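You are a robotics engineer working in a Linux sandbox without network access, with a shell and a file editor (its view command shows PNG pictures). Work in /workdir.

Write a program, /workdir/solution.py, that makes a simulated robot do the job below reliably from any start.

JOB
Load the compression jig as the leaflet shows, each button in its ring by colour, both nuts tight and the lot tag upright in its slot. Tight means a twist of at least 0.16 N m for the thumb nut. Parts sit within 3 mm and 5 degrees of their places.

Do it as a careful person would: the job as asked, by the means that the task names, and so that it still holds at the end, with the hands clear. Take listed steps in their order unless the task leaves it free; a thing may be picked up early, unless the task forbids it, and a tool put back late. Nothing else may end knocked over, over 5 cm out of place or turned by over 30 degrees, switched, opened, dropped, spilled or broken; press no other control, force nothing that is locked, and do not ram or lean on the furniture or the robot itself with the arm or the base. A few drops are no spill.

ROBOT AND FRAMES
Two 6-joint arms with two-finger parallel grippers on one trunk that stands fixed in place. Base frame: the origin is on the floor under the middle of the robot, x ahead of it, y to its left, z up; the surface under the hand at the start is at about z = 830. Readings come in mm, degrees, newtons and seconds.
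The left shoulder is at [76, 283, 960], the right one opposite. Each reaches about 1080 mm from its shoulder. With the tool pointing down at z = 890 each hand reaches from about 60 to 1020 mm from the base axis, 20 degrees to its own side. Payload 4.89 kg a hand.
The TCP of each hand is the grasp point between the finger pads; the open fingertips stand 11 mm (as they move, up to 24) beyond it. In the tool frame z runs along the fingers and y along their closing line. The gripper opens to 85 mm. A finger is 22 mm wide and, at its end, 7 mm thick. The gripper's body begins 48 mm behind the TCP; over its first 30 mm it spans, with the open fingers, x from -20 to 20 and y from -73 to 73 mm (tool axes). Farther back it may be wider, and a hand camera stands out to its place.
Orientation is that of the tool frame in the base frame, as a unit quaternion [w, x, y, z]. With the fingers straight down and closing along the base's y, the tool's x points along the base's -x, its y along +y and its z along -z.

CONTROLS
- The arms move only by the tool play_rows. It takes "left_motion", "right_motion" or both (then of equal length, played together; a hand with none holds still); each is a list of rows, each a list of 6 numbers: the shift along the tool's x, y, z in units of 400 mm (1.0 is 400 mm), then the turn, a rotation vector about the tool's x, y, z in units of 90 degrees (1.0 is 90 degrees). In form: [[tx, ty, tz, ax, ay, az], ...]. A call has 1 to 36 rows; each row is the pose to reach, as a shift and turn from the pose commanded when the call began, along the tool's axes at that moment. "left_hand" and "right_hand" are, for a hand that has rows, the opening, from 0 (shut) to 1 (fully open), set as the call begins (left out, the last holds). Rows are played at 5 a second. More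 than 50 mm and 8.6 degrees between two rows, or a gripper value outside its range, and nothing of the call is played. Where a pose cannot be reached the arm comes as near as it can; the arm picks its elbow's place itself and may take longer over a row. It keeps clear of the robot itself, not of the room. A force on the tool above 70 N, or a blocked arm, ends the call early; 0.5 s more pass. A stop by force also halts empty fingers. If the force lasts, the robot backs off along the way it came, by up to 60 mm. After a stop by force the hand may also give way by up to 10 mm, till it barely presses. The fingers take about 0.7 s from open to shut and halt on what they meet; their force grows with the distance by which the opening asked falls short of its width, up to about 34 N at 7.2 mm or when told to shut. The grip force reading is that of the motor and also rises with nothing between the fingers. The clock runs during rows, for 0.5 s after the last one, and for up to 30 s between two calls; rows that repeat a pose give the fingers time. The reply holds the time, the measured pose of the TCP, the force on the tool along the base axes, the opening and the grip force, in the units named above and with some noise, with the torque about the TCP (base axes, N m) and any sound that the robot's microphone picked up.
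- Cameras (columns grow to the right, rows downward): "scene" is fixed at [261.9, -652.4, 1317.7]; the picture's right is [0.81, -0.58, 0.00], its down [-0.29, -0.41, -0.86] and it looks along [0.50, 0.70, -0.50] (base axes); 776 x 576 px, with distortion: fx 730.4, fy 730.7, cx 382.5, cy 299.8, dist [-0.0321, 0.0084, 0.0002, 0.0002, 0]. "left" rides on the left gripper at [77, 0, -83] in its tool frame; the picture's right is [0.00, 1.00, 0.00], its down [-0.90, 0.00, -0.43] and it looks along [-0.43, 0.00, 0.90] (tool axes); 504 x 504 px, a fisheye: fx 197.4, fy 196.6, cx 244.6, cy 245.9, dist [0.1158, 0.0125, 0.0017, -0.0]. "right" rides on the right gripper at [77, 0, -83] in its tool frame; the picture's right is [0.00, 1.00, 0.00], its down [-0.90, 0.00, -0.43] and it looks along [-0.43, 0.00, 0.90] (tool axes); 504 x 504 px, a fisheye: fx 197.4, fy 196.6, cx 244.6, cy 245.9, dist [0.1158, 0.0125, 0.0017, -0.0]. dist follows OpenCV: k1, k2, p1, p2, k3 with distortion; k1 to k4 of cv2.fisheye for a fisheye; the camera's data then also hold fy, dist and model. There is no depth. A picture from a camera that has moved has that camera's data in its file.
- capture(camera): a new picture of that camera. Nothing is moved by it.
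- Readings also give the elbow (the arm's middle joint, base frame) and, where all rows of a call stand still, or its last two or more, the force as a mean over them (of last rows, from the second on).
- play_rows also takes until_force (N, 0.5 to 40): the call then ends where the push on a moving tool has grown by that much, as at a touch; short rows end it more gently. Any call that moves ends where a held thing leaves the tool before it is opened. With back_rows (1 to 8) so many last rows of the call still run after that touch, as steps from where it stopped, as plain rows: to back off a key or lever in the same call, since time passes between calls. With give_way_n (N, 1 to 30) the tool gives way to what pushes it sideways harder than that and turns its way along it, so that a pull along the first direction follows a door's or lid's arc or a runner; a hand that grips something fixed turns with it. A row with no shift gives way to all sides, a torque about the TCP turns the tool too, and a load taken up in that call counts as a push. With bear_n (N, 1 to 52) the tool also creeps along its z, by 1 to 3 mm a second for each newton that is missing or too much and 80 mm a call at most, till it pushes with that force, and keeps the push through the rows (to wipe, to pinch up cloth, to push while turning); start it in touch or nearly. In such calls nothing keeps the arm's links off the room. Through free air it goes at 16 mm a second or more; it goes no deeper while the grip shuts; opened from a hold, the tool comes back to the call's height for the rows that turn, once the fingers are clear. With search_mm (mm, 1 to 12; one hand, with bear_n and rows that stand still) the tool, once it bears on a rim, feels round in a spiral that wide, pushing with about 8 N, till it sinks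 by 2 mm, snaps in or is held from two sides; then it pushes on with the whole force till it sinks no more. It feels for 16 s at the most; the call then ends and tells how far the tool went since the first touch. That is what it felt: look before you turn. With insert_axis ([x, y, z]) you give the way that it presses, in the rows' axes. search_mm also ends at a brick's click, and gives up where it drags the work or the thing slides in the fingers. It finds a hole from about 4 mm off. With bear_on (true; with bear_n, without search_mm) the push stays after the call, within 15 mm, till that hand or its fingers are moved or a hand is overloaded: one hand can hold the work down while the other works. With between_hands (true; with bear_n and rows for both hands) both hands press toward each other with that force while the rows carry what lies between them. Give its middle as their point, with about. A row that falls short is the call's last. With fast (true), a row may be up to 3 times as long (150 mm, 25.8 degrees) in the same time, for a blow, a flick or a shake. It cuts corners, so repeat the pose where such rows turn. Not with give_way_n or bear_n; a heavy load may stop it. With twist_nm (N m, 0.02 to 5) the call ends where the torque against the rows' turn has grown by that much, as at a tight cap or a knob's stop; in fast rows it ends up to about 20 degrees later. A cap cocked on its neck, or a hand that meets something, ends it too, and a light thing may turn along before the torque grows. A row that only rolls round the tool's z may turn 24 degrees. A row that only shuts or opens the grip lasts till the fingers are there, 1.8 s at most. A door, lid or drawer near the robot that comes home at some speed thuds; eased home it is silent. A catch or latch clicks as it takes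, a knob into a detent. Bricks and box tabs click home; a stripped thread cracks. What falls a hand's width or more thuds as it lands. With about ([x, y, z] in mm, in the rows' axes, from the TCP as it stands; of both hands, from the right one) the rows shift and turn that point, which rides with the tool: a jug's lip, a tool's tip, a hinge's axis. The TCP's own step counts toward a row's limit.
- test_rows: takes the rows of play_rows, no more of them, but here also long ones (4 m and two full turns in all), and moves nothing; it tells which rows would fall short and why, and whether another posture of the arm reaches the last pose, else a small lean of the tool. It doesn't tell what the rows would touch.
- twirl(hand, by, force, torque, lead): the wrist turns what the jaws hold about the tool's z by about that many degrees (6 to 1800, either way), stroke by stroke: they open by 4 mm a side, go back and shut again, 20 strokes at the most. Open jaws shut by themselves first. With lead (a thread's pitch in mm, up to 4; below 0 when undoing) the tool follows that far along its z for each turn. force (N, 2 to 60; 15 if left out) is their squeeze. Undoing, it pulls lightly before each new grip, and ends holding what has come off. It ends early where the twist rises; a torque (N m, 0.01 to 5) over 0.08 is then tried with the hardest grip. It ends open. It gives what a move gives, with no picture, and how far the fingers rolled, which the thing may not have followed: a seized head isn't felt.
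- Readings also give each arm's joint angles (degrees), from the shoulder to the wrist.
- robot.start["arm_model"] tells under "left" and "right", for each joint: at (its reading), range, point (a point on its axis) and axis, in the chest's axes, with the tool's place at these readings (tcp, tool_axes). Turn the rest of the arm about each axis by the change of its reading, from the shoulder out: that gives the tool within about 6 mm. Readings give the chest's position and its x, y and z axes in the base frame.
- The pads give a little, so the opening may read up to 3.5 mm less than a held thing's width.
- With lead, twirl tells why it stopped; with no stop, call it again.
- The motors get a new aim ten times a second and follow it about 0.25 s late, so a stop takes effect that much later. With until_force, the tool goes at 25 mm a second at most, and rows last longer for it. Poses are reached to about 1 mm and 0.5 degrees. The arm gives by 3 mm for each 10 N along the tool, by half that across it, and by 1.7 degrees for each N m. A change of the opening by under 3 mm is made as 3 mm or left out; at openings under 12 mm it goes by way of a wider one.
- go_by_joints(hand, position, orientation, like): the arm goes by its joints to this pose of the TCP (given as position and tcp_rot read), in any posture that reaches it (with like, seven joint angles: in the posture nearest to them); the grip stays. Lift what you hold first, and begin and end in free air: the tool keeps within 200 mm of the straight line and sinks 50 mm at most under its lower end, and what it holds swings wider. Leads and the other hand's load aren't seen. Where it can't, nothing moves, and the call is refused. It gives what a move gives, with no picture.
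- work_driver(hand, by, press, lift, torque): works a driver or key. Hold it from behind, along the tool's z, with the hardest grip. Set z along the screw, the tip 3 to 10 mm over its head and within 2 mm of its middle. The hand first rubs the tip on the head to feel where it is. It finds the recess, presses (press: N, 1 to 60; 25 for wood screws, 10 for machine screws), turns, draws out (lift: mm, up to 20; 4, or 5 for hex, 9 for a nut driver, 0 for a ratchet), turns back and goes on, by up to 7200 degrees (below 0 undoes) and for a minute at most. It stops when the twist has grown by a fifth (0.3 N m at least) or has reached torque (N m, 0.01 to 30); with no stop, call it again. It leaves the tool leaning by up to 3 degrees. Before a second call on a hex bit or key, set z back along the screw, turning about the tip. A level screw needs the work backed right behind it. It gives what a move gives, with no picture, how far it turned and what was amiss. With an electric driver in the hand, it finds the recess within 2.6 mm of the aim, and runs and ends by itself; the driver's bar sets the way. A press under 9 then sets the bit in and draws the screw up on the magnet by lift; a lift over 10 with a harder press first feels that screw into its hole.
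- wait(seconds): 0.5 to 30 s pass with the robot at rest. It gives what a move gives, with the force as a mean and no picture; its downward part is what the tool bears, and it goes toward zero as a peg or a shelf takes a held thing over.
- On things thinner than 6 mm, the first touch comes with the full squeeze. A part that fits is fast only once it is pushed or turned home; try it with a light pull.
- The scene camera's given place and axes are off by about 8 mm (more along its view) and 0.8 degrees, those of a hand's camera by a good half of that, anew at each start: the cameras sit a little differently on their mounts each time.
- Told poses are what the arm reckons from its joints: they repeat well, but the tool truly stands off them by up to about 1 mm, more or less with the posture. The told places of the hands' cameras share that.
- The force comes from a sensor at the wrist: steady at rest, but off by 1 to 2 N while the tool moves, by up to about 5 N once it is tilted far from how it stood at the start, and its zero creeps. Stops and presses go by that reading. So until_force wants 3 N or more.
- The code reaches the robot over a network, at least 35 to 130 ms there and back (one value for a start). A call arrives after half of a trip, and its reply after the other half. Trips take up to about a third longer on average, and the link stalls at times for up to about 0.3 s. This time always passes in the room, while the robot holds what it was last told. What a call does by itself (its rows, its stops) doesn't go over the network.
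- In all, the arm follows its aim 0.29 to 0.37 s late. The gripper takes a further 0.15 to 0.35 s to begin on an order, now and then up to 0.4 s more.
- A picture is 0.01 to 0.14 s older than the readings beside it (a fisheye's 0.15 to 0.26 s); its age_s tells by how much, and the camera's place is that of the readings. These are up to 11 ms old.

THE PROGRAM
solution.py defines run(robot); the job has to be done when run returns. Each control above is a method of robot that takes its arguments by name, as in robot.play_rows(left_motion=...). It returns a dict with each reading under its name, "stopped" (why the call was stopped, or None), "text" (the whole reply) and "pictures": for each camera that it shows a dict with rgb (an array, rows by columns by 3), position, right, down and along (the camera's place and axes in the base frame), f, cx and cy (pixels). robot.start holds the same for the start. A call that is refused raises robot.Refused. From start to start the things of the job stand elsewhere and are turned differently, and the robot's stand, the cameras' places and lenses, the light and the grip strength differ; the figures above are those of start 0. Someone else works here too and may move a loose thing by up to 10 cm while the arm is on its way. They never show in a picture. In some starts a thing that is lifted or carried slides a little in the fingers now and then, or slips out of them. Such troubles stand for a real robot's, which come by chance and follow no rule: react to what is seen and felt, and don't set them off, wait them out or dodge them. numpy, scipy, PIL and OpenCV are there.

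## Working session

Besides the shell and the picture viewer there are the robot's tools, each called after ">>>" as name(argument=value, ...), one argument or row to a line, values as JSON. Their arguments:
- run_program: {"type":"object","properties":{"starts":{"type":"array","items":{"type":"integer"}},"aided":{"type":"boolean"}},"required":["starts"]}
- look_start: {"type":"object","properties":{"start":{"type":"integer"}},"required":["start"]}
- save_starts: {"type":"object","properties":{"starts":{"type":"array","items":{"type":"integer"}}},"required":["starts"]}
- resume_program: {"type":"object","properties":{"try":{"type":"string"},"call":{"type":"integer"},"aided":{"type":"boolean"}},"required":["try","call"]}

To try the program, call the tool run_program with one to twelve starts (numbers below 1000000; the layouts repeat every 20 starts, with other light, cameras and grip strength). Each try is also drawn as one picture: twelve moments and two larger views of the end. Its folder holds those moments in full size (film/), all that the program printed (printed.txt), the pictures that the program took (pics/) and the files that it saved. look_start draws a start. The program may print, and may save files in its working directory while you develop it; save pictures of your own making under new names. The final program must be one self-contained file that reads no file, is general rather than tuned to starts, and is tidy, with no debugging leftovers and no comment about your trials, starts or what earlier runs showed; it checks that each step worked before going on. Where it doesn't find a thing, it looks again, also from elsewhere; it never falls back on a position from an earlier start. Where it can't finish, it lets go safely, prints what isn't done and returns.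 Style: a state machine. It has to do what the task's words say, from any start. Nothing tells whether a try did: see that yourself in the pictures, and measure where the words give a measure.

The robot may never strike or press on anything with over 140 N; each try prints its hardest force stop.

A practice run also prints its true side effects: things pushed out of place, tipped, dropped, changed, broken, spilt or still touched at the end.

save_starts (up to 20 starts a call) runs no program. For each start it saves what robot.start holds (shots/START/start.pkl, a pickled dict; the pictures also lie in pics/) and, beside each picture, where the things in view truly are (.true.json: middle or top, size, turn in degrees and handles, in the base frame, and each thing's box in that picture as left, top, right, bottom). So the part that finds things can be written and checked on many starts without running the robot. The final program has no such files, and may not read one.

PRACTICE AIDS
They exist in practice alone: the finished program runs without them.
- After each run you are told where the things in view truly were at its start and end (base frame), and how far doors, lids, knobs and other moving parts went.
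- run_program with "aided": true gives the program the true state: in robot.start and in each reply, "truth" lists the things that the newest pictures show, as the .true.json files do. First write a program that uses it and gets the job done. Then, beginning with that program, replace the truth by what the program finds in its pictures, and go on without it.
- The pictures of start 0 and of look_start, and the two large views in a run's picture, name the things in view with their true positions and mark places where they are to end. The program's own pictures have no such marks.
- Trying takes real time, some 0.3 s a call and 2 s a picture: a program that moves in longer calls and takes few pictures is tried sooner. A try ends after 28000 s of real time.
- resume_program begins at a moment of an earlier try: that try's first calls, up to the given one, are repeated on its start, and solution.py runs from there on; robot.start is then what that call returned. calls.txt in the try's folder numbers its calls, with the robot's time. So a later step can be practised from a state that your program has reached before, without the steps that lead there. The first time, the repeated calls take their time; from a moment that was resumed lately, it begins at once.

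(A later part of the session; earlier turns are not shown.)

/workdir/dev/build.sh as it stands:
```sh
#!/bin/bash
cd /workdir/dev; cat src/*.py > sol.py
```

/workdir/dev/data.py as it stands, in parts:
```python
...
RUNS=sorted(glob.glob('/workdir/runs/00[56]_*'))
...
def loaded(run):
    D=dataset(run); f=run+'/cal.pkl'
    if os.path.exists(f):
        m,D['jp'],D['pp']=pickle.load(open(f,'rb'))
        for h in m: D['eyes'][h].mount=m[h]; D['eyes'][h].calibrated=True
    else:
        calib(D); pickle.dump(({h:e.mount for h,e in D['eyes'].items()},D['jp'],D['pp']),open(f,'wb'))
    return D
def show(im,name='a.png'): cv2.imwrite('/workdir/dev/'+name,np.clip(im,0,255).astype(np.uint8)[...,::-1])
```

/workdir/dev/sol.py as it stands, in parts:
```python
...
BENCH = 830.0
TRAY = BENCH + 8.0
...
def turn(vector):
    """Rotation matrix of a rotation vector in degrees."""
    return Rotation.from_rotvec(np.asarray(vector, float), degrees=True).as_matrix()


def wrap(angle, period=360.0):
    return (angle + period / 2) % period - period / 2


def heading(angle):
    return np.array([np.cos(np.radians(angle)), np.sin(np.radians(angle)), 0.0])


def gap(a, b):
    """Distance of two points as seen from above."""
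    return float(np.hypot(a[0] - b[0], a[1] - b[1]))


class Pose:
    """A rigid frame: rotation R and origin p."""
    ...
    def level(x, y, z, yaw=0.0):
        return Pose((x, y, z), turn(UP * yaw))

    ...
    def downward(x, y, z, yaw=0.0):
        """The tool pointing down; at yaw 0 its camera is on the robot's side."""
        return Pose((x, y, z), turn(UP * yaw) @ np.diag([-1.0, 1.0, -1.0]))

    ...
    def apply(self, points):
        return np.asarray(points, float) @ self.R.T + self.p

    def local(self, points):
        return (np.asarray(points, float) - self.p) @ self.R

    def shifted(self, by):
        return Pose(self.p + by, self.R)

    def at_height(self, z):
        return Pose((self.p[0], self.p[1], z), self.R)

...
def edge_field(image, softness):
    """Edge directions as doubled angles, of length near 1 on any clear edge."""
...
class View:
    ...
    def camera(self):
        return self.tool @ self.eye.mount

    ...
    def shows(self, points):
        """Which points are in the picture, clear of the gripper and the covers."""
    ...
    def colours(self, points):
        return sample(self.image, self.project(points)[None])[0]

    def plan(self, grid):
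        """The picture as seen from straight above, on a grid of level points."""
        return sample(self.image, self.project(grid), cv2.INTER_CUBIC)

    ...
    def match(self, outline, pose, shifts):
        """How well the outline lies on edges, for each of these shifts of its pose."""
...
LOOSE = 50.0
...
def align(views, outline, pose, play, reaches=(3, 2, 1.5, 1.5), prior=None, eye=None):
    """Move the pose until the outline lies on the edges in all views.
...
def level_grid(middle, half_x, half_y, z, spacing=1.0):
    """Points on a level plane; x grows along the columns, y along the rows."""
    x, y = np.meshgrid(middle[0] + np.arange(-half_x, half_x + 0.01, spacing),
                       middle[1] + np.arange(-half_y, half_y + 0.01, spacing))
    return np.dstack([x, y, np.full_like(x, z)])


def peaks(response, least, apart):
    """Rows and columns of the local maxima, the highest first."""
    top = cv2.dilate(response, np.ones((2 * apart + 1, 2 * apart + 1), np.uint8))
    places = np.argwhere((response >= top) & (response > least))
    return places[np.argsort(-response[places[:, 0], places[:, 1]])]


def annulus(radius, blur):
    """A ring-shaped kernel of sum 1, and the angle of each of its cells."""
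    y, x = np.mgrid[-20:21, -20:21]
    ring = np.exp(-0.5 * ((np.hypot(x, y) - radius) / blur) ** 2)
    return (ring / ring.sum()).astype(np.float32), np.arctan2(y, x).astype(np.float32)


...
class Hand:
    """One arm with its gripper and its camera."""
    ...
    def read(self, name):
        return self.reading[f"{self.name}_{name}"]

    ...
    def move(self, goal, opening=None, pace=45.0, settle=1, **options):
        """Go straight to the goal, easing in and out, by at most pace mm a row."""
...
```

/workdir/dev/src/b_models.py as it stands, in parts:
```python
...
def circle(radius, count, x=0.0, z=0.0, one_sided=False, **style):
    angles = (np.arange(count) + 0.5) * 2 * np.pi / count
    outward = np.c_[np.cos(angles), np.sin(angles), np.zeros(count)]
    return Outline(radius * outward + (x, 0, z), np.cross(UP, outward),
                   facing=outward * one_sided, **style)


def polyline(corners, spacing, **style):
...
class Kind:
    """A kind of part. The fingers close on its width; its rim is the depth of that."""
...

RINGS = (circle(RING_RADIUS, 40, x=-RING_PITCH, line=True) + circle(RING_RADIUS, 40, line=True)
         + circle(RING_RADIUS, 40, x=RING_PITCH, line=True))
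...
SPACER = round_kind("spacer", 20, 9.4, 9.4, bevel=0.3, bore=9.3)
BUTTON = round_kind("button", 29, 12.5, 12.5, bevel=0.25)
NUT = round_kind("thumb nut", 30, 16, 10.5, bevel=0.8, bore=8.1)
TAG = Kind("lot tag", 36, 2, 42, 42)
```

View /workdir/dev/a.png

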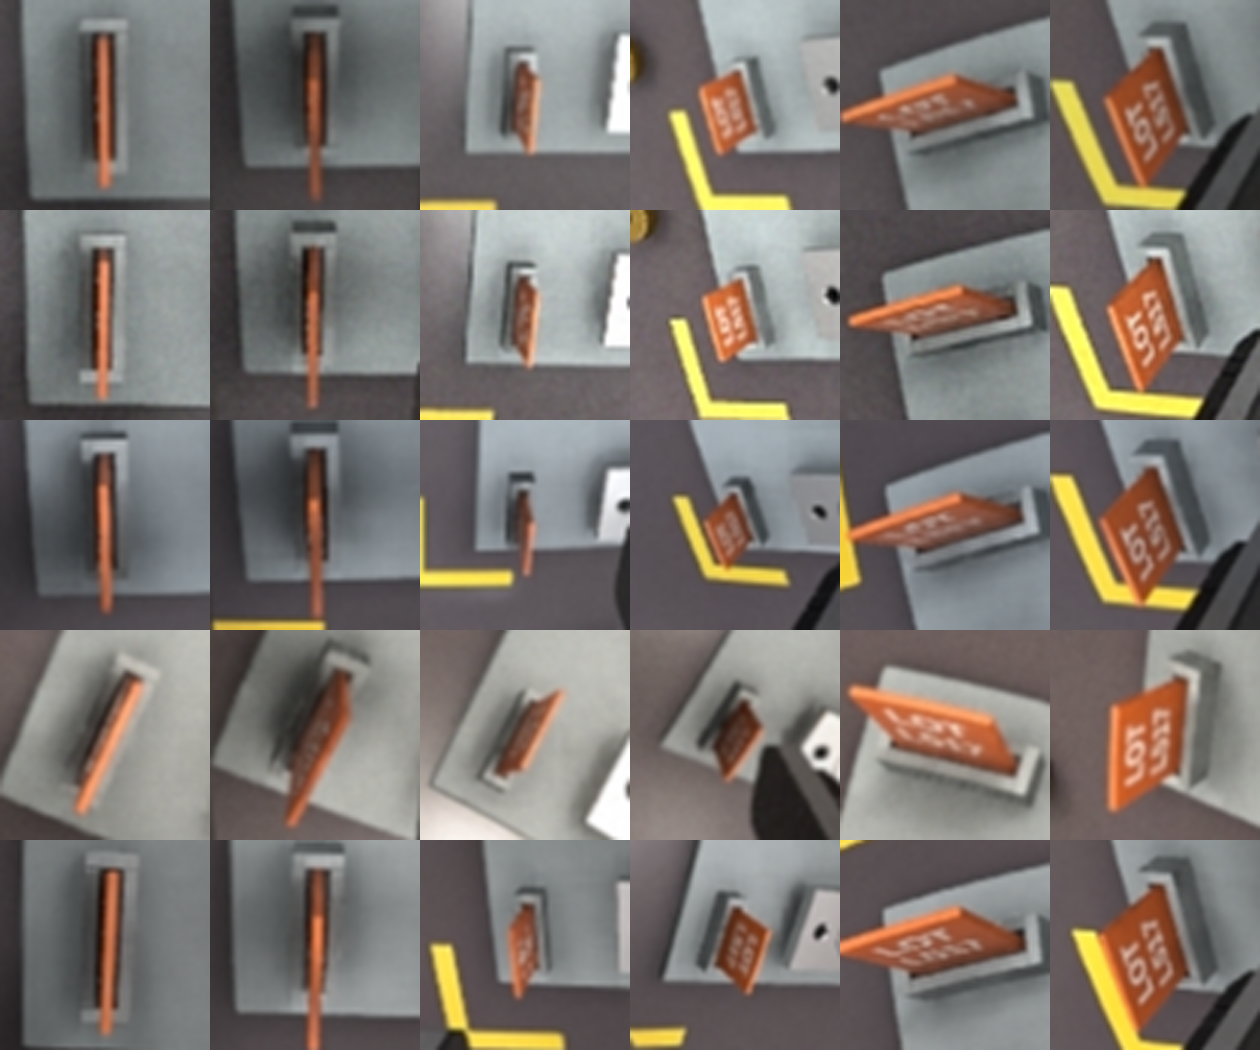

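```bash
cd /workdir/dev; python - <<'EOF'
p='src/b_models.py'; s=open(p).read()
s=s.replace('''TAG = Kind("lot tag", 36, 2, 42, 42)
''','''TAG = Kind("lot tag", 36, 2, 42, 42, outline=tag_edges(1) + tag_edges(-1))
''')
s=s.replace('''RINGS = (circle''','''def tag_edges(side):
    """The tag's contour as seen from one side of it."""
    top = polyline([(-17, -side, 0), (17, -side, 0)], 1.5, facing=(0, 5 * side, 0.5))
    ends = [polyline([(x, 0, -2), (x, 0, -26)], 2, facing=(0, side, 0)) for x in (-18.4, 18.4)]
    return top + ends[0] + ends[1]


RINGS = (circle''')
open(p,'w').write(s)
EOF
cat > src/e_round.py <<'EOF'
@dataclass(eq=False)
class Sighting:
    """A part seen on the bench. Only a button has a colour."""
    kind: Kind
    pose: Pose
    score: float
    colour: str = None

    @property
    def middle(self):
        """The middle of what the fingers close on."""
        return self.pose.apply((0, 0, -self.kind.rim / 2))


def resting_height(kind, lean):
    """How high a leaning round part's middle lies over what its low edge rests on."""
    return kind.width / 2 * np.sin(np.radians(lean)) + kind.rim / 2 * np.cos(np.radians(lean))


def resting_poses(kind, near):
    """Ways for a part to rest over a point: flat, on a tray, or leaning on its edge."""
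    if kind is TAG:
        return [Pose.level(*near[:2], TRAY + TAG.height, yaw) for yaw in range(-90, 90, 6)]
    poses = [Pose.level(*near[:2], floor + kind.height) for floor in (BENCH, TRAY)]
    for lean in (20, 32, 44):
        middle = np.array([*near[:2], BENCH + resting_height(kind, lean)])
        for direction in range(0, 360, 30):
            R = turn(heading(direction) * lean)
            poses.append(Pose(middle + R[:, 2] * kind.rim / 2, R))
    return poses


def fit_score(views, kind, pose):
    return float(np.mean([view.match(kind.outline, pose, np.zeros((1, 3))) for view in views]))


def locate(views, kind, poses, within=9):
    """The part in the pose that fits best, from among these poses shifted a little."""
    shifts = level_grid((0, 0), within, within, 0).reshape(-1, 3)
    guesses = []
    for pose in poses:
        scores = sum(view.match(kind.outline, pose, shifts) for view in views)
        guesses.append((scores.max(), pose.shifted(shifts[scores.argmax()])))
    guesses = [guess for _, guess in sorted(guesses, key=lambda guess: -guess[0])]
    fits = []
    for guess in [g for g in guesses if g.tilt < 1][:2] + [g for g in guesses if g.tilt >= 1][:3]:
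        swing = 8 if guess.tilt >= 1 else 0.01
        play = (LOOSE, LOOSE, 0.2 + swing / 8, swing, swing, 0.01 if kind.round else 10)
        pose = align(views, kind.outline, guess, play, (2, 1.5, 1.5))
        fits.append(Sighting(kind, pose, fit_score(views, kind, pose)))
    return max(fits, key=lambda fit: fit.score + 0.03 * (fit.pose.tilt < 1))


def hue_and_saturation(colours):
    hsv = cv2.cvtColor(np.array(colours, np.float32, ndmin=3), cv2.COLOR_RGB2HSV)
    return hsv[..., 0].squeeze(), hsv[..., 1].squeeze()


def face_colour(views, pose, radius):
    """The colour on a circle of a top face, in the view where it is least burnt out."""
    points = pose.apply(circle(radius, 24).points)
    return min((np.median(view.colours(points), axis=0) for view in views), key=np.max)


def colour_name(colour):
    hue, saturation = hue_and_saturation(colour)
    if saturation < 0.15:
        return "white"
    if abs(wrap(hue)) < 22 or hue > 290:
        return "red" if saturation > 0.47 else "pink"
    return "yellow" if hue < 85 else "green" if hue < 165 else "blue"


def tag_coloured(colours):
    hue, saturation = hue_and_saturation(colours)
    return (hue > 9) & (hue < 26) & (saturation > 0.38)


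def tag_share(views, pose):
    """How much of the tag's upper part shows its colour."""
    points = pose.apply([(x, 0, z) for x in range(-15, 16, 3) for z in (-1, -3, -6)])
    return float(np.mean([tag_coloured(view.colours(points)) for view in views]))


def identify_tag(views, near, within=15):
    tag = locate(views, TAG, resting_poses(TAG, near), within)
    return tag if tag.score > 0.45 and tag_share(views, tag.pose) > 0.5 else None


def identify_round(views, near, within=9):
    """The round part near a point, if there is one."""
    found = max((locate(views, kind, resting_poses(kind, near), within) for kind in (SPACER, BUTTON, NUT)),
                key=lambda sighting: sighting.score)
    if found.kind is not SPACER:
        face = face_colour(views, found.pose, 9)
        hollow = face_colour(views, found.pose, 1.5).sum() < 0.65 * face.sum()
        kind = NUT if hollow else BUTTON
        if kind is not found.kind:
            found = locate(views, kind, resting_poses(kind, near), within)
        found.colour = None if hollow else colour_name(face)
    return found if found.score > 0.5 else None


def likely_places(view):
    """Where a view suggests a part, as (strength, identifying function, point)."""
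    grid = level_grid(view.camera.p, 230, 230, TRAY + 5)
    edges = edge_field(view.plan(grid), 3.0) * view.shows(grid)[..., None].astype(np.float32)
    response = 0
    for radius in (SPACER.width / 2, BUTTON.width / 2):
        ring, angle = annulus(radius, 1.2)
        response = np.maximum(response, cv2.filter2D(edges[..., 0], -1, ring * np.cos(2 * angle))
                              + cv2.filter2D(edges[..., 1], -1, ring * np.sin(2 * angle)))
    places = [(response[r, c], identify_round, grid[r, c]) for r, c in peaks(response, 0.27, 10)]

    grid = level_grid(view.camera.p, 230, 230, TRAY + 30)
    tinted = (tag_coloured(view.plan(grid).clip(0, 255)) & view.shows(grid)).astype(np.float32)
    response = cv2.GaussianBlur(tinted, (0, 0), 7) - cv2.GaussianBlur(tinted, (0, 0), 20)
    return places + [(response[r, c], identify_tag, grid[r, c]) for r, c in peaks(response, 0.1, 20)]


def loose_parts(views):
    """The round parts and tags that these views show."""
    places = sorted((place for view in views for place in likely_places(view)), key=lambda place: -place[0])
    found, tried = [], []
    for _, identify, point in places:
        if any(gap(point, other) < 9 and by is identify for by, other in tried):
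            continue
        tried.append((identify, point))
        showing = [view for view in views if view.shows(level_grid(point, 16, 16, point[2], 16)).all()]
        showing.sort(key=lambda view: gap(view.camera.p, point))
        showing = [view for view in showing[:3] if gap(view.camera.p, point) < 280]
        sighting = showing and identify(showing, point)
        if sighting:
            found.append(sighting)
    found.sort(key=lambda sighting: -sighting.score)
    return [a for i, a in enumerate(found) if all(gap(a.middle, b.middle) > 14 for b in found[:i])]


EOF
./build.sh; cat > t13.py <<'EOF'
from data import *
import sol
K={'steel spacer':SPACER,'test button':BUTTON,'thumb nut':NUT,'lot tag':TAG}
for run in RUNS:
    D=loaded(run); vs=D['views']('survey'); t0=time.time(); F=loose_parts(vs); dt=time.time()-t0
    names=iter('pink white blue red yellow green'.split()); out=[]; used=[]; sc=[]
    for t in D['T']:
        if t['name'] not in K: continue
        m=[f for f in F if gap(f.middle,t['centre'])<10]; used+=m
        if not m:
            pl=[s for v in vs for s,_,p in likely_places(v) if gap(p,t['centre'])<12]
            out.append('MISS %s %s tilt %d %s'%(t['name'],t['centre'],t['tilt'],np.array(pl)))
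        elif m[0].kind is not K[t['name']]: out.append('KIND %s as %s'%(t['name'],m[0].kind.name))
        else: sc.append(m[0].score)
    print(run[-7:],'%.0fs'%dt,'min %.2f'%min(sc),sorted(f.colour[0] for f in used if f.colour),*out,'| FP',['%s %s (%d,%d) %.2f'%(f.kind.name,f.colour or '',*f.middle[:2],f.score) for f in F if f not in used])
EOF
python t13.py
```

```text
start12 32s min 0.62 ['b', 'g', 'r', 'w', 'w', 'y'] MISS steel spacer [694.0, 358.0, 839.0] tilt 31 [0.46 0.29 0.28] | FP ['spacer  (818,-376) 0.87', 'spacer  (806,-400) 0.82', 'button white (250,131) 0.78', 'button white (250,-126) 0.72', 'spacer  (806,408) 0.68', 'button white (648,-2) 0.67', 'spacer  (883,-392) 0.63', 'button white (649,33) 0.60', 'button white (654,-231) 0.58', 'spacer  (601,-144) 0.56', 'button white (647,-38) 0.55', 'button white (654,-195) 0.53', 'button white (381,405) 0.53', 'spacer  (364,-86) 0.52', 'button white (743,-195) 0.51', 'button white (743,-231) 0.51']
start15 28s min 0.66 ['b', 'g', 'p', 'r', 'w', 'y', 'y'] KIND thumb nut as button | FP ['spacer  (838,-401) 0.81', 'spacer  (879,-198) 0.72', 'spacer  (852,-134) 0.70', 'button white (629,-14) 0.69', 'button yellow (901,-471) 0.66', 'button white (630,-50) 0.65', 'button white (630,-86) 0.65', 'button yellow (897,-412) 0.64', 'spacer  (894,-490) 0.63', 'spacer  (888,-399) 0.61', 'button white (636,-253) 0.56', 'button white (335,358) 0.55', 'spacer  (758,344) 0.53', 'button white (747,357) 0.52', 'button white (827,-180) 0.52', 'button white (633,-290) 0.52', 'button white (725,-257) 0.51']
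_start1 29s min 0.67 ['b', 'g', 'p', 'r', 'w', 'y'] | FP ['spacer  (819,-376) 0.87', 'spacer  (895,-364) 0.77', 'button white (248,126) 0.76', 'spacer  (767,-173) 0.63', 'button white (703,21) 0.63', 'button white (710,-13) 0.59', 'spacer  (360,-371) 0.58', 'spacer  (713,-121) 0.56']
start10 26s min 0.69 ['b', 'g', 'r', 'w', 'w'] MISS steel spacer [873.0, 48.0, 835.0] tilt 0 [0.81] MISS test button [892.0, 275.0, 842.0] tilt 25 [] MISS thumb nut [873.0, -326.0, 838.0] tilt 0 [0.32] | FP ['spacer  (243,128) 0.79', 'spacer  (841,-202) 0.78', 'spacer  (848,-34) 0.78', 'spacer  (831,177) 0.77', 'button white (781,134) 0.73', 'spacer  (727,-42) 0.66', 'button white (814,-157) 0.64', 'spacer  (812,-193) 0.61', 'spacer  (818,-45) 0.60', 'button yellow (864,512) 0.59', 'button white (720,-151) 0.59', 'spacer  (788,9) 0.56', 'button white (816,-120) 0.55', 'button white (779,63) 0.54', 'spacer  (404,338) 0.53']
start14 26s min 0.73 ['b', 'g', 'r', 'w', 'y'] MISS steel spacer [871.0, 18.0, 835.0] tilt 0 [0.52] MISS test button [913.0, 242.0, 836.0] tilt 0 [] MISS steel spacer [864.0, -50.0, 835.0] tilt 0 [0.7  0.85] | FP ['spacer  (914,380) 0.87', 'spacer  (902,401) 0.83', 'spacer  (871,138) 0.82', 'lot tag  (841,-365) 0.80', 'spacer  (831,-71) 0.76', 'button white (876,-154) 0.72', 'spacer  (470,409) 0.64', 'button yellow (400,526) 0.62', 'spacer  (737,-294) 0.57', 'button white (761,-204) 0.55', 'button white (856,-205) 0.55', 'button yellow (411,310) 0.53', 'button yellow (392,-491) 0.53', 'button white (703,323) 0.51', 'spacer  (462,-86) 0.51', 'button white (779,-36) 0.51', 'button white (702,-162) 0.51', 'spacer  (822,91) 0.50']
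start16 25s min 0.70 ['b', 'g', 'p', 'r', 'w', 'y'] MISS steel spacer [658.0, 224.0, 839.0] tilt 40 [0.27 0.63 0.39] | FP ['spacer  (876,-192) 0.78', 'spacer  (818,-274) 0.77', 'button yellow (802,-289) 0.73', 'button white (753,-151) 0.71', 'spacer  (755,-40) 0.66', 'spacer  (757,-187) 0.66', 'spacer  (725,-54) 0.65', 'spacer  (663,-40) 0.60', 'button white (665,-152) 0.58', 'spacer  (601,435) 0.57', 'button white (679,100) 0.54', 'button white (752,-78) 0.52', 'button white (679,135) 0.51', 'spacer  (647,-38) 0.50']
start17 29s min 0.61 ['b', 'g', 'r', 'w', 'w', 'y', 'y'] KIND thumb nut as button | FP ['spacer  (243,121) 0.81', 'spacer  (244,-302) 0.81', 'spacer  (806,448) 0.78', 'spacer  (806,-344) 0.78', 'spacer  (818,-319) 0.71', 'spacer  (715,-115) 0.58', 'button pink (382,-357) 0.55', 'button white (722,63) 0.54', 'button white (676,-174) 0.50', 'lot tag  (833,200) 0.48']
_start2 25s min 0.72 ['b', 'r', 'w', 'y'] MISS test button [937.0, 433.0, 836.0] tilt 0 [] MISS test button [857.0, 574.0, 836.0] tilt 0 [0.5] MISS lot tag [854.0, -197.0, 859.0] tilt 0 [] | FP ['spacer  (502,568) 0.86', 'spacer  (910,139) 0.80', 'spacer  (448,-586) 0.74', 'spacer  (502,-268) 0.58', 'button yellow (400,570) 0.57', 'spacer  (687,449) 0.56', 'button white (865,-107) 0.55', 'spacer  (499,-292) 0.54', 'spacer  (374,559) 0.54', 'button white (869,-70) 0.53']
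start20 24s min 0.63 ['b', 'g', 'p', 'r', 'w', 'y'] MISS steel spacer [878.0, 507.0, 835.0] tilt 0 [0.62] | FP ['spacer  (450,569) 0.89', 'spacer  (815,569) 0.85', 'spacer  (886,110) 0.84', 'spacer  (896,350) 0.82', 'spacer  (844,557) 0.81', 'spacer  (853,122) 0.77', 'spacer  (829,-5) 0.77', 'spacer  (844,62) 0.75', 'button white (247,126) 0.74', 'button white (792,-125) 0.73', 'spacer  (817,316) 0.63', 'button white (728,119) 0.56', 'button white (715,183) 0.54', 'spacer  (603,470) 0.54', 'spacer  (376,572) 0.51', 'button white (792,-90) 0.51', 'spacer  (355,556) 0.51']
_start4 34s min 0.72 ['b', 'g', 'p', 'r', 'w', 'y'] | FP ['spacer  (826,-291) 0.82', 'spacer  (245,123) 0.80', 'spacer  (324,-344) 0.80', 'spacer  (881,-333) 0.76', 'spacer  (806,105) 0.75', 'button white (627,15) 0.73', 'button white (663,21) 0.72', 'button white (603,-144) 0.66', 'button white (592,8) 0.64', 'spacer  (556,-166) 0.61', 'button white (604,-216) 0.58', 'button white (604,-180) 0.58', 'button white (693,-216) 0.54', 'spacer  (554,-314) 0.53', 'button white (336,-359) 0.53', 'spacer  (834,-103) 0.52', 'spacer  (679,-259) 0.52', 'button white (692,-178) 0.52', 'button white (843,-344) 0.51']
_start6 25s min 0.60 ['b', 'g', 'r', 'w', 'w', 'y'] MISS steel spacer [899.0, 210.0, 835.0] tilt 0 [0.79] MISS lot tag [861.0, -245.0, 859.0] tilt 0 [] MISS thumb nut [701.0, -272.0, 842.0] tilt 44 [0.58 0.49] | FP ['spacer  (834,27) 0.78', 'spacer  (860,407) 0.77', 'spacer  (855,229) 0.76', 'spacer  (835,170) 0.73', 'spacer  (761,-201) 0.64', 'button white (846,-121) 0.64', 'button yellow (865,513) 0.61', 'spacer  (749,-54) 0.60', 'spacer  (841,-46) 0.59', 'button white (783,135) 0.59', 'button yellow (399,550) 0.58', 'button white (849,-158) 0.55', 'button white (780,99) 0.52', 'spacer  (685,415) 0.51',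 'button white (781,64) 0.50']
_start7 29s min 0.76 ['b', 'r', 'w'] MISS test button [854.0, 290.0, 844.0] tilt 0 [0.34 0.37] MISS steel spacer [690.0, 295.0, 840.0] tilt 43 [0.37] MISS test button [845.0, 203.0, 844.0] tilt 0 [0.4  0.75] MISS test button [940.0, 335.0, 836.0] tilt 0 [] MISS lot tag [877.0, -290.0, 859.0] tilt 0 [] | FP ['spacer  (832,123) 0.83', 'button white (871,198) 0.79', 'spacer  (241,124) 0.78', 'button yellow (897,438) 0.78', 'spacer  (245,-130) 0.76', 'button white (871,380) 0.75', 'spacer  (833,-20) 0.75', 'spacer  (788,-238) 0.65', 'button yellow (397,544) 0.65', 'button white (788,-165) 0.61', 'spacer  (790,-90) 0.57', 'spacer  (375,165) 0.56', 'spacer  (406,332) 0.55', 'button white (880,-128) 0.54', 'spacer  (459,139) 0.53', 'spacer  (461,-39) 0.51', 'spacer  (781,-55) 0.50', 'button yellow (865,465) 0.50']
```

```bash
cd /workdir/dev
grep -n -E " (4[0-9]|21[5-9]|22[0-3])\.[0-9] s" ../runs/009_start13/calls.txt | tr '\n' ';'; df -h /workdir | tail -1; du -sh ../runs; ls ../runs/009_start13/pics | head -5
cat > exp2.py <<'EOF'
import pickle
np.set_printoptions(precision=2,suppress=True,linewidth=200)
def run(robot):
    for h in('left','right'): robot.start.setdefault('pictures',{})[h]=robot.capture(camera=h)['pictures'][h]
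    R=Hand(robot,'right'); L=Hand(robot,'left'); H=L if L.pose.p[2]<R.pose.p[2] else R
    jig=Pose.level(661.68,-81.97,848,-163.19); x=-66 if H is L else 0; hold=25.3 if H is L else 17.3; yaw=wrap(jig.yaw,180)
    def rep(m): print(m,jig.local(H.pose.p)-(x,0,hold-848),'yaw %.1f tilt %.1f'%(H.pose.yaw-yaw,H.pose.tilt),'F',H.read('contact_force'),'t',H.reading['t'],'|',(H.reading['stopped'] or '')[:150],{k:v for k,v in H.reading.items() if not k.startswith(('left','right','chest','t','stopped','pic'))})
    for mode,o in (('give',(1.3,0,0)),('give',(0,2,0)),('search',(1.3,0,0)),('search',(0,2,0)),('search',(-2,2,0)),('search',(0,0,1.0))):
        q=jig.apply((x+o[0],o[1],0)); H.move(H.pose.at_height(907+hold)); H.move(Pose.downward(q[0],q[1],905+hold,yaw+o[2]),settle=2)
        H.move(H.pose.at_height(893+hold),until_force=4); rep('touch %s'%(o,))
        if H.pose.p[2]-hold<895: continue
        if mode=='give': H.play([H.pose]*30,bear_n=12,give_way_n=3)
        else: H.play([H.pose]*2,bear_n=10,search_mm=4)
        rep('  '+mode)
    print(robot.capture(camera=H.name)['truth'][0])
EOF
cat sol.py exp2.py > ../solution.py
```

```text
22:22 41.2 s play_rows;23:23 41.3 s capture;24:24 45.5 s play_rows;25:25 45.5 s capture;26:26 46.9 s play_rows;27:27 48.1 s play_rows;28:28 49.3 s play_rows;138:138 215.5 s play_rows;139:139 215.6 s capture;140:140 219.8 s play_rows;141:141 219.8 s capture;142:142 222.8 s play_rows;/dev/vda        252G  2.3G   79G   3% /
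869M	../runs
000_left.json
000_left.png
000_right.json
000_right.png
000_scene.json
```

>>> resume_program(
  try="009_start13",
  call=25,
  aided=true,
)

```text
start 13: the program ran to its end; ended at 97 s after 24 calls; force stops 0; side effects: sj spacer00 is still touched; picture: runs/014_start13/film.png
truly, at the start (base frame, mm): compression jig middle [662.0, -82.0, 865.0], turned -163.0 degrees; steel spacer middle [506.0, 271.0, 843.0], turned 66.0 degrees; steel spacer middle [511.0, -5.0, 835.0], turned -116.0 degrees; test button middle [619.0, 144.0, 844.0], turned 120.0 degrees; test button middle [525.0, 163.0, 844.0], turned -19.0 degrees; test button middle [602.0, 291.0, 844.0], turned -103.0 degrees; platen middle [604.0, -280.0, 850.0], turned -90.0 degrees; steel spacer middle [736.0, 102.0, 835.0], turned 15.0 degrees; steel spacer middle [545.0, 341.0, 843.0], turned 134.0 degrees; test button middle [514.0, -80.0, 836.0], turned -108.0 degrees; test button middle [686.0, 36.0, 836.0], turned -89.0 degrees; test button middle [664.0, 264.0, 844.0], turned 75.0 degrees; platen middle [692.0, -280.0, 850.0], turned -90.0 degrees; lot tag middle [700.0, -405.0, 859.0], turned 0.0 degrees; thumb nut middle [577.0, -492.0, 838.0], turned -60.0 degrees; thumb nut middle [657.0, -453.0, 838.0], turned 58.0 degrees
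truly, at the end (base frame, mm): compression jig middle [662.0, -82.0, 865.0], turned -163.0 degrees; steel spacer middle [725.0, -63.0, 899.0], turned 89.0 degrees; steel spacer middle [511.0, -5.0, 835.0], turned -116.0 degrees; test button middle [619.0, 144.0, 844.0], turned 120.0 degrees; test button middle [525.0, 163.0, 844.0], turned -19.0 degrees; test button middle [602.0, 291.0, 844.0], turned -103.0 degrees; platen middle [604.0, -280.0, 850.0], turned -90.0 degrees; steel spacer middle [736.0, 102.0, 835.0], turned 15.0 degrees; steel spacer middle [545.0, 341.0, 843.0], turned 134.0 degrees; test button middle [514.0, -80.0, 836.0], turned -108.0 degrees; test button middle [686.0, 36.0, 836.0], turned -89.0 degrees; test button middle [664.0, 264.0, 844.0], turned 75.0 degrees; platen middle [692.0, -280.0, 850.0], turned -90.0 degrees; lot tag middle [700.0, -405.0, 859.0], turned 0.0 degrees; thumb nut middle [577.0, -492.0, 838.0], turned -60.0 degrees; thumb nut middle [657.0, -453.0, 838.0], turned 58.0 degrees
touch (1.3, 0, 0) [  0.74   0.52 893.2 ] yaw -0.0 tilt 0.2 F [1.1, -0.1, 0.2] t 49.7 |  {}
touch (0, 2, 0) [ -0.16   1.01 899.7 ] yaw -0.0 tilt 0.1 F [-0.2, -0.9, 0.8] t 53.5 | stopped in row 2 (left hand): the force on the tool changed by as much as was asked; the commanded pose now lies on the row's line, as far along as th {}
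  give [ -0.21   0.81 847.9 ] yaw -0.0 tilt 0.3 F [-2.4, 0.4, 12.6] t 60.3 |  {}
touch (1.3, 0, 0) [  0.7  -0.3 893.6] yaw -0.0 tilt 0.2 F [2.5, -1.6, 1.9] t 64.5 |  {}
touch (0, 2, 0) [ -0.26   1.35 899.1 ] yaw -0.0 tilt 0.0 F [-0.1, -1.5, -0.3] t 68.3 | stopped in row 2 (left hand): the force on the tool changed by as much as was asked; the commanded pose now lies on the row's line, as far along as th {}
  search [  0.42  -0.21 847.3 ] yaw -0.7 tilt 0.9 F [0.3, -1.1, 2.1] t 81.0 | stopped in row 2 (left hand): it sank and bears again, or is held from two sides; the commanded pose is now the measured one {}
touch (-2, 2, 0) [ -2.81   1.91 900.2 ] yaw -0.1 tilt 0.4 F [0.3, -1.2, 2.3] t 85.0 | stopped in row 2 (left hand): the force on the tool changed by as much as was asked; the commanded pose now lies on the row's line, as far along as th {}
  search [ -0.31   0.84 847.1 ] yaw -0.3 tilt 0.1 F [0.9, -1.0, 2.1] t 92.9 | stopped in row 2 (left hand): it sank and bears again, or is held from two sides; the commanded pose is now the measured one {}
touch (0, 0, 1.0) [ -0.1    0.15 893.6 ] yaw 0.9 tilt 0.0 F [0.3, -1.4, -0.4] t 97.1 |  {}
{'name': 'compression jig', 'centre': [662.0, -82.0, 865.0], 'size': [180.0, 110.0, 71.0], 'yaw': -163.0, 'tilt': 0, 'foot_top_z': [830.0, 901.0]}
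```

>>> resume_program(
  try="009_start13",
  call=141,
  aided=true,
)

```text
start 13: the program ran to its end; ended at 292 s after 27 calls; force stops 0; side effects: sj plate0 is still touched; picture: runs/015_start13/film.png
truly, at the start (base frame, mm): compression jig middle [662.0, -82.0, 865.0], turned -163.0 degrees; steel spacer middle [506.0, 271.0, 843.0], turned 66.0 degrees; steel spacer middle [511.0, -5.0, 835.0], turned -116.0 degrees; test button middle [619.0, 144.0, 844.0], turned 120.0 degrees; test button middle [525.0, 163.0, 844.0], turned -19.0 degrees; test button middle [602.0, 291.0, 844.0], turned -103.0 degrees; platen middle [604.0, -280.0, 850.0], turned -90.0 degrees; steel spacer middle [736.0, 102.0, 835.0], turned 15.0 degrees; steel spacer middle [545.0, 341.0, 843.0], turned 134.0 degrees; test button middle [514.0, -80.0, 836.0], turned -108.0 degrees; test button middle [686.0, 36.0, 836.0], turned -89.0 degrees; test button middle [664.0, 264.0, 844.0], turned 75.0 degrees; platen middle [692.0, -280.0, 850.0], turned -90.0 degrees; lot tag middle [700.0, -405.0, 859.0], turned 0.0 degrees; thumb nut middle [577.0, -492.0, 838.0], turned -60.0 degrees; thumb nut middle [657.0, -453.0, 838.0], turned 58.0 degrees
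truly, at the end (base frame, mm): compression jig middle [662.0, -82.0, 865.0], turned -163.0 degrees; steel spacer middle [726.0, -63.0, 853.0], turned 88.0 degrees; steel spacer middle [599.0, -101.0, 853.0], turned -99.0 degrees; test button middle [699.0, -71.0, 854.0], turned 136.0 degrees; test button middle [663.0, -81.0, 854.0], turned -3.0 degrees; test button middle [628.0, -92.0, 854.0], turned -87.0 degrees; platen middle [662.0, -82.0, 864.0], turned -163.0 degrees; steel spacer middle [736.0, 102.0, 835.0], turned 15.0 degrees; steel spacer middle [545.0, 341.0, 843.0], turned 134.0 degrees; test button middle [514.0, -80.0, 836.0], turned -108.0 degrees; test button middle [686.0, 36.0, 836.0], turned -89.0 degrees; test button middle [664.0, 264.0, 844.0], turned 75.0 degrees; platen middle [692.0, -280.0, 850.0], turned -90.0 degrees; lot tag middle [700.0, -405.0, 859.0], turned 0.0 degrees; thumb nut middle [577.0, -492.0, 838.0], turned -60.0 degrees; thumb nut middle [657.0, -453.0, 838.0], turned 58.0 degrees
9 | stopped in row 2 (right hand): the force on the tool changed by as much as was asked; the commanded pose now lies on the row's line, as far along as t {}
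  give [  0.15  -0.12 860.5 ] yaw -0.3 tilt 0.1 F [0.0, 1.3, 7.6] t 230.7 |  {}
touch (0, 2, 0) [  0.     1.81 900.7 ] yaw -0.3 tilt 0.1 F [0.2, 0.9, -4.1] t 234.7 | stopped in row 2 (right hand): the force on the tool changed by as much as was asked; the commanded pose now lies on the row's line, as far along as t {}
  give [ -0.36   0.25 860.4 ] yaw -0.3 tilt 0.3 F [-0.6, 2.2, 7.0] t 241.5 |  {}
touch (1.3, 0, 0) [  0.63  -0.26 899.5 ] yaw -0.3 tilt 0.1 F [1.0, 0.3, -4.3] t 245.5 | stopped in row 2 (right hand): the force on the tool changed by as much as was asked; the commanded pose now lies on the row's line, as far along as t {}
  search [  0.86   0.5  860.3 ] yaw -0.9 tilt 0.8 F [-0.3, 0.4, -4.1] t 257.6 | stopped in row 2 (right hand): it sank and bears again, or is held from two sides; the commanded pose is now the measured one {}
touch (0, 2, 0) [  0.16   1.97 899.8 ] yaw 0.2 tilt 0.0 F [0.2, 1.0, -4.3] t 261.6 | stopped in row 2 (right hand): the force on the tool changed by as much as was asked; the commanded pose now lies on the row's line, as far along as t {}
  search [  0.79  -0.42 860.3 ] yaw -0.9 tilt 2.1 F [1.4, 1.1, -0.8] t 267.1 | stopped in row 2 (right hand): it sank and bears again, or is held from two sides; the commanded pose is now the measured one {}
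touch (-2, 2, 0) [ -2.28   1.87 902.3 ] yaw 0.2 tilt 0.1 F [0.2, 0.9, -4.8] t 271.0 | stopped in row 1 (right hand): the force on the tool changed by as much as was asked; the commanded pose now lies on the row's line, as far along as t {}
  search [ -0.3    0.12 860.2 ] yaw -0.4 tilt 0.5 F [0.5, 1.1, -0.8] t 277.5 | stopped in row 2 (right hand): it sank and bears again, or is held from two sides; the commanded pose is now the measured one {}
touch (0, 0, 1.0) [ -0.34  -0.7  900.1 ] yaw 0.8 tilt 0.4 F [0.5, 1.0, -5.1] t 281.5 | stopped in row 2 (right hand): the force on the tool changed by as much as was asked; the commanded pose now lies on the row's line, as far along as t {}
  search [  0.78  -0.1  859.8 ] yaw 0.7 tilt 0.4 F [0.0, 1.4, -1.6] t 291.5 | stopped in row 2 (right hand): it sank and bears again, or is held from two sides; the commanded pose is now the measured one {}
{'name': 'compression jig', 'centre': [662.0, -82.0, 865.0], 'size': [180.0, 110.0, 71.0], 'yaw': -163.0, 'tilt': 0, 'foot_top_z': [830.0, 901.0]}
```

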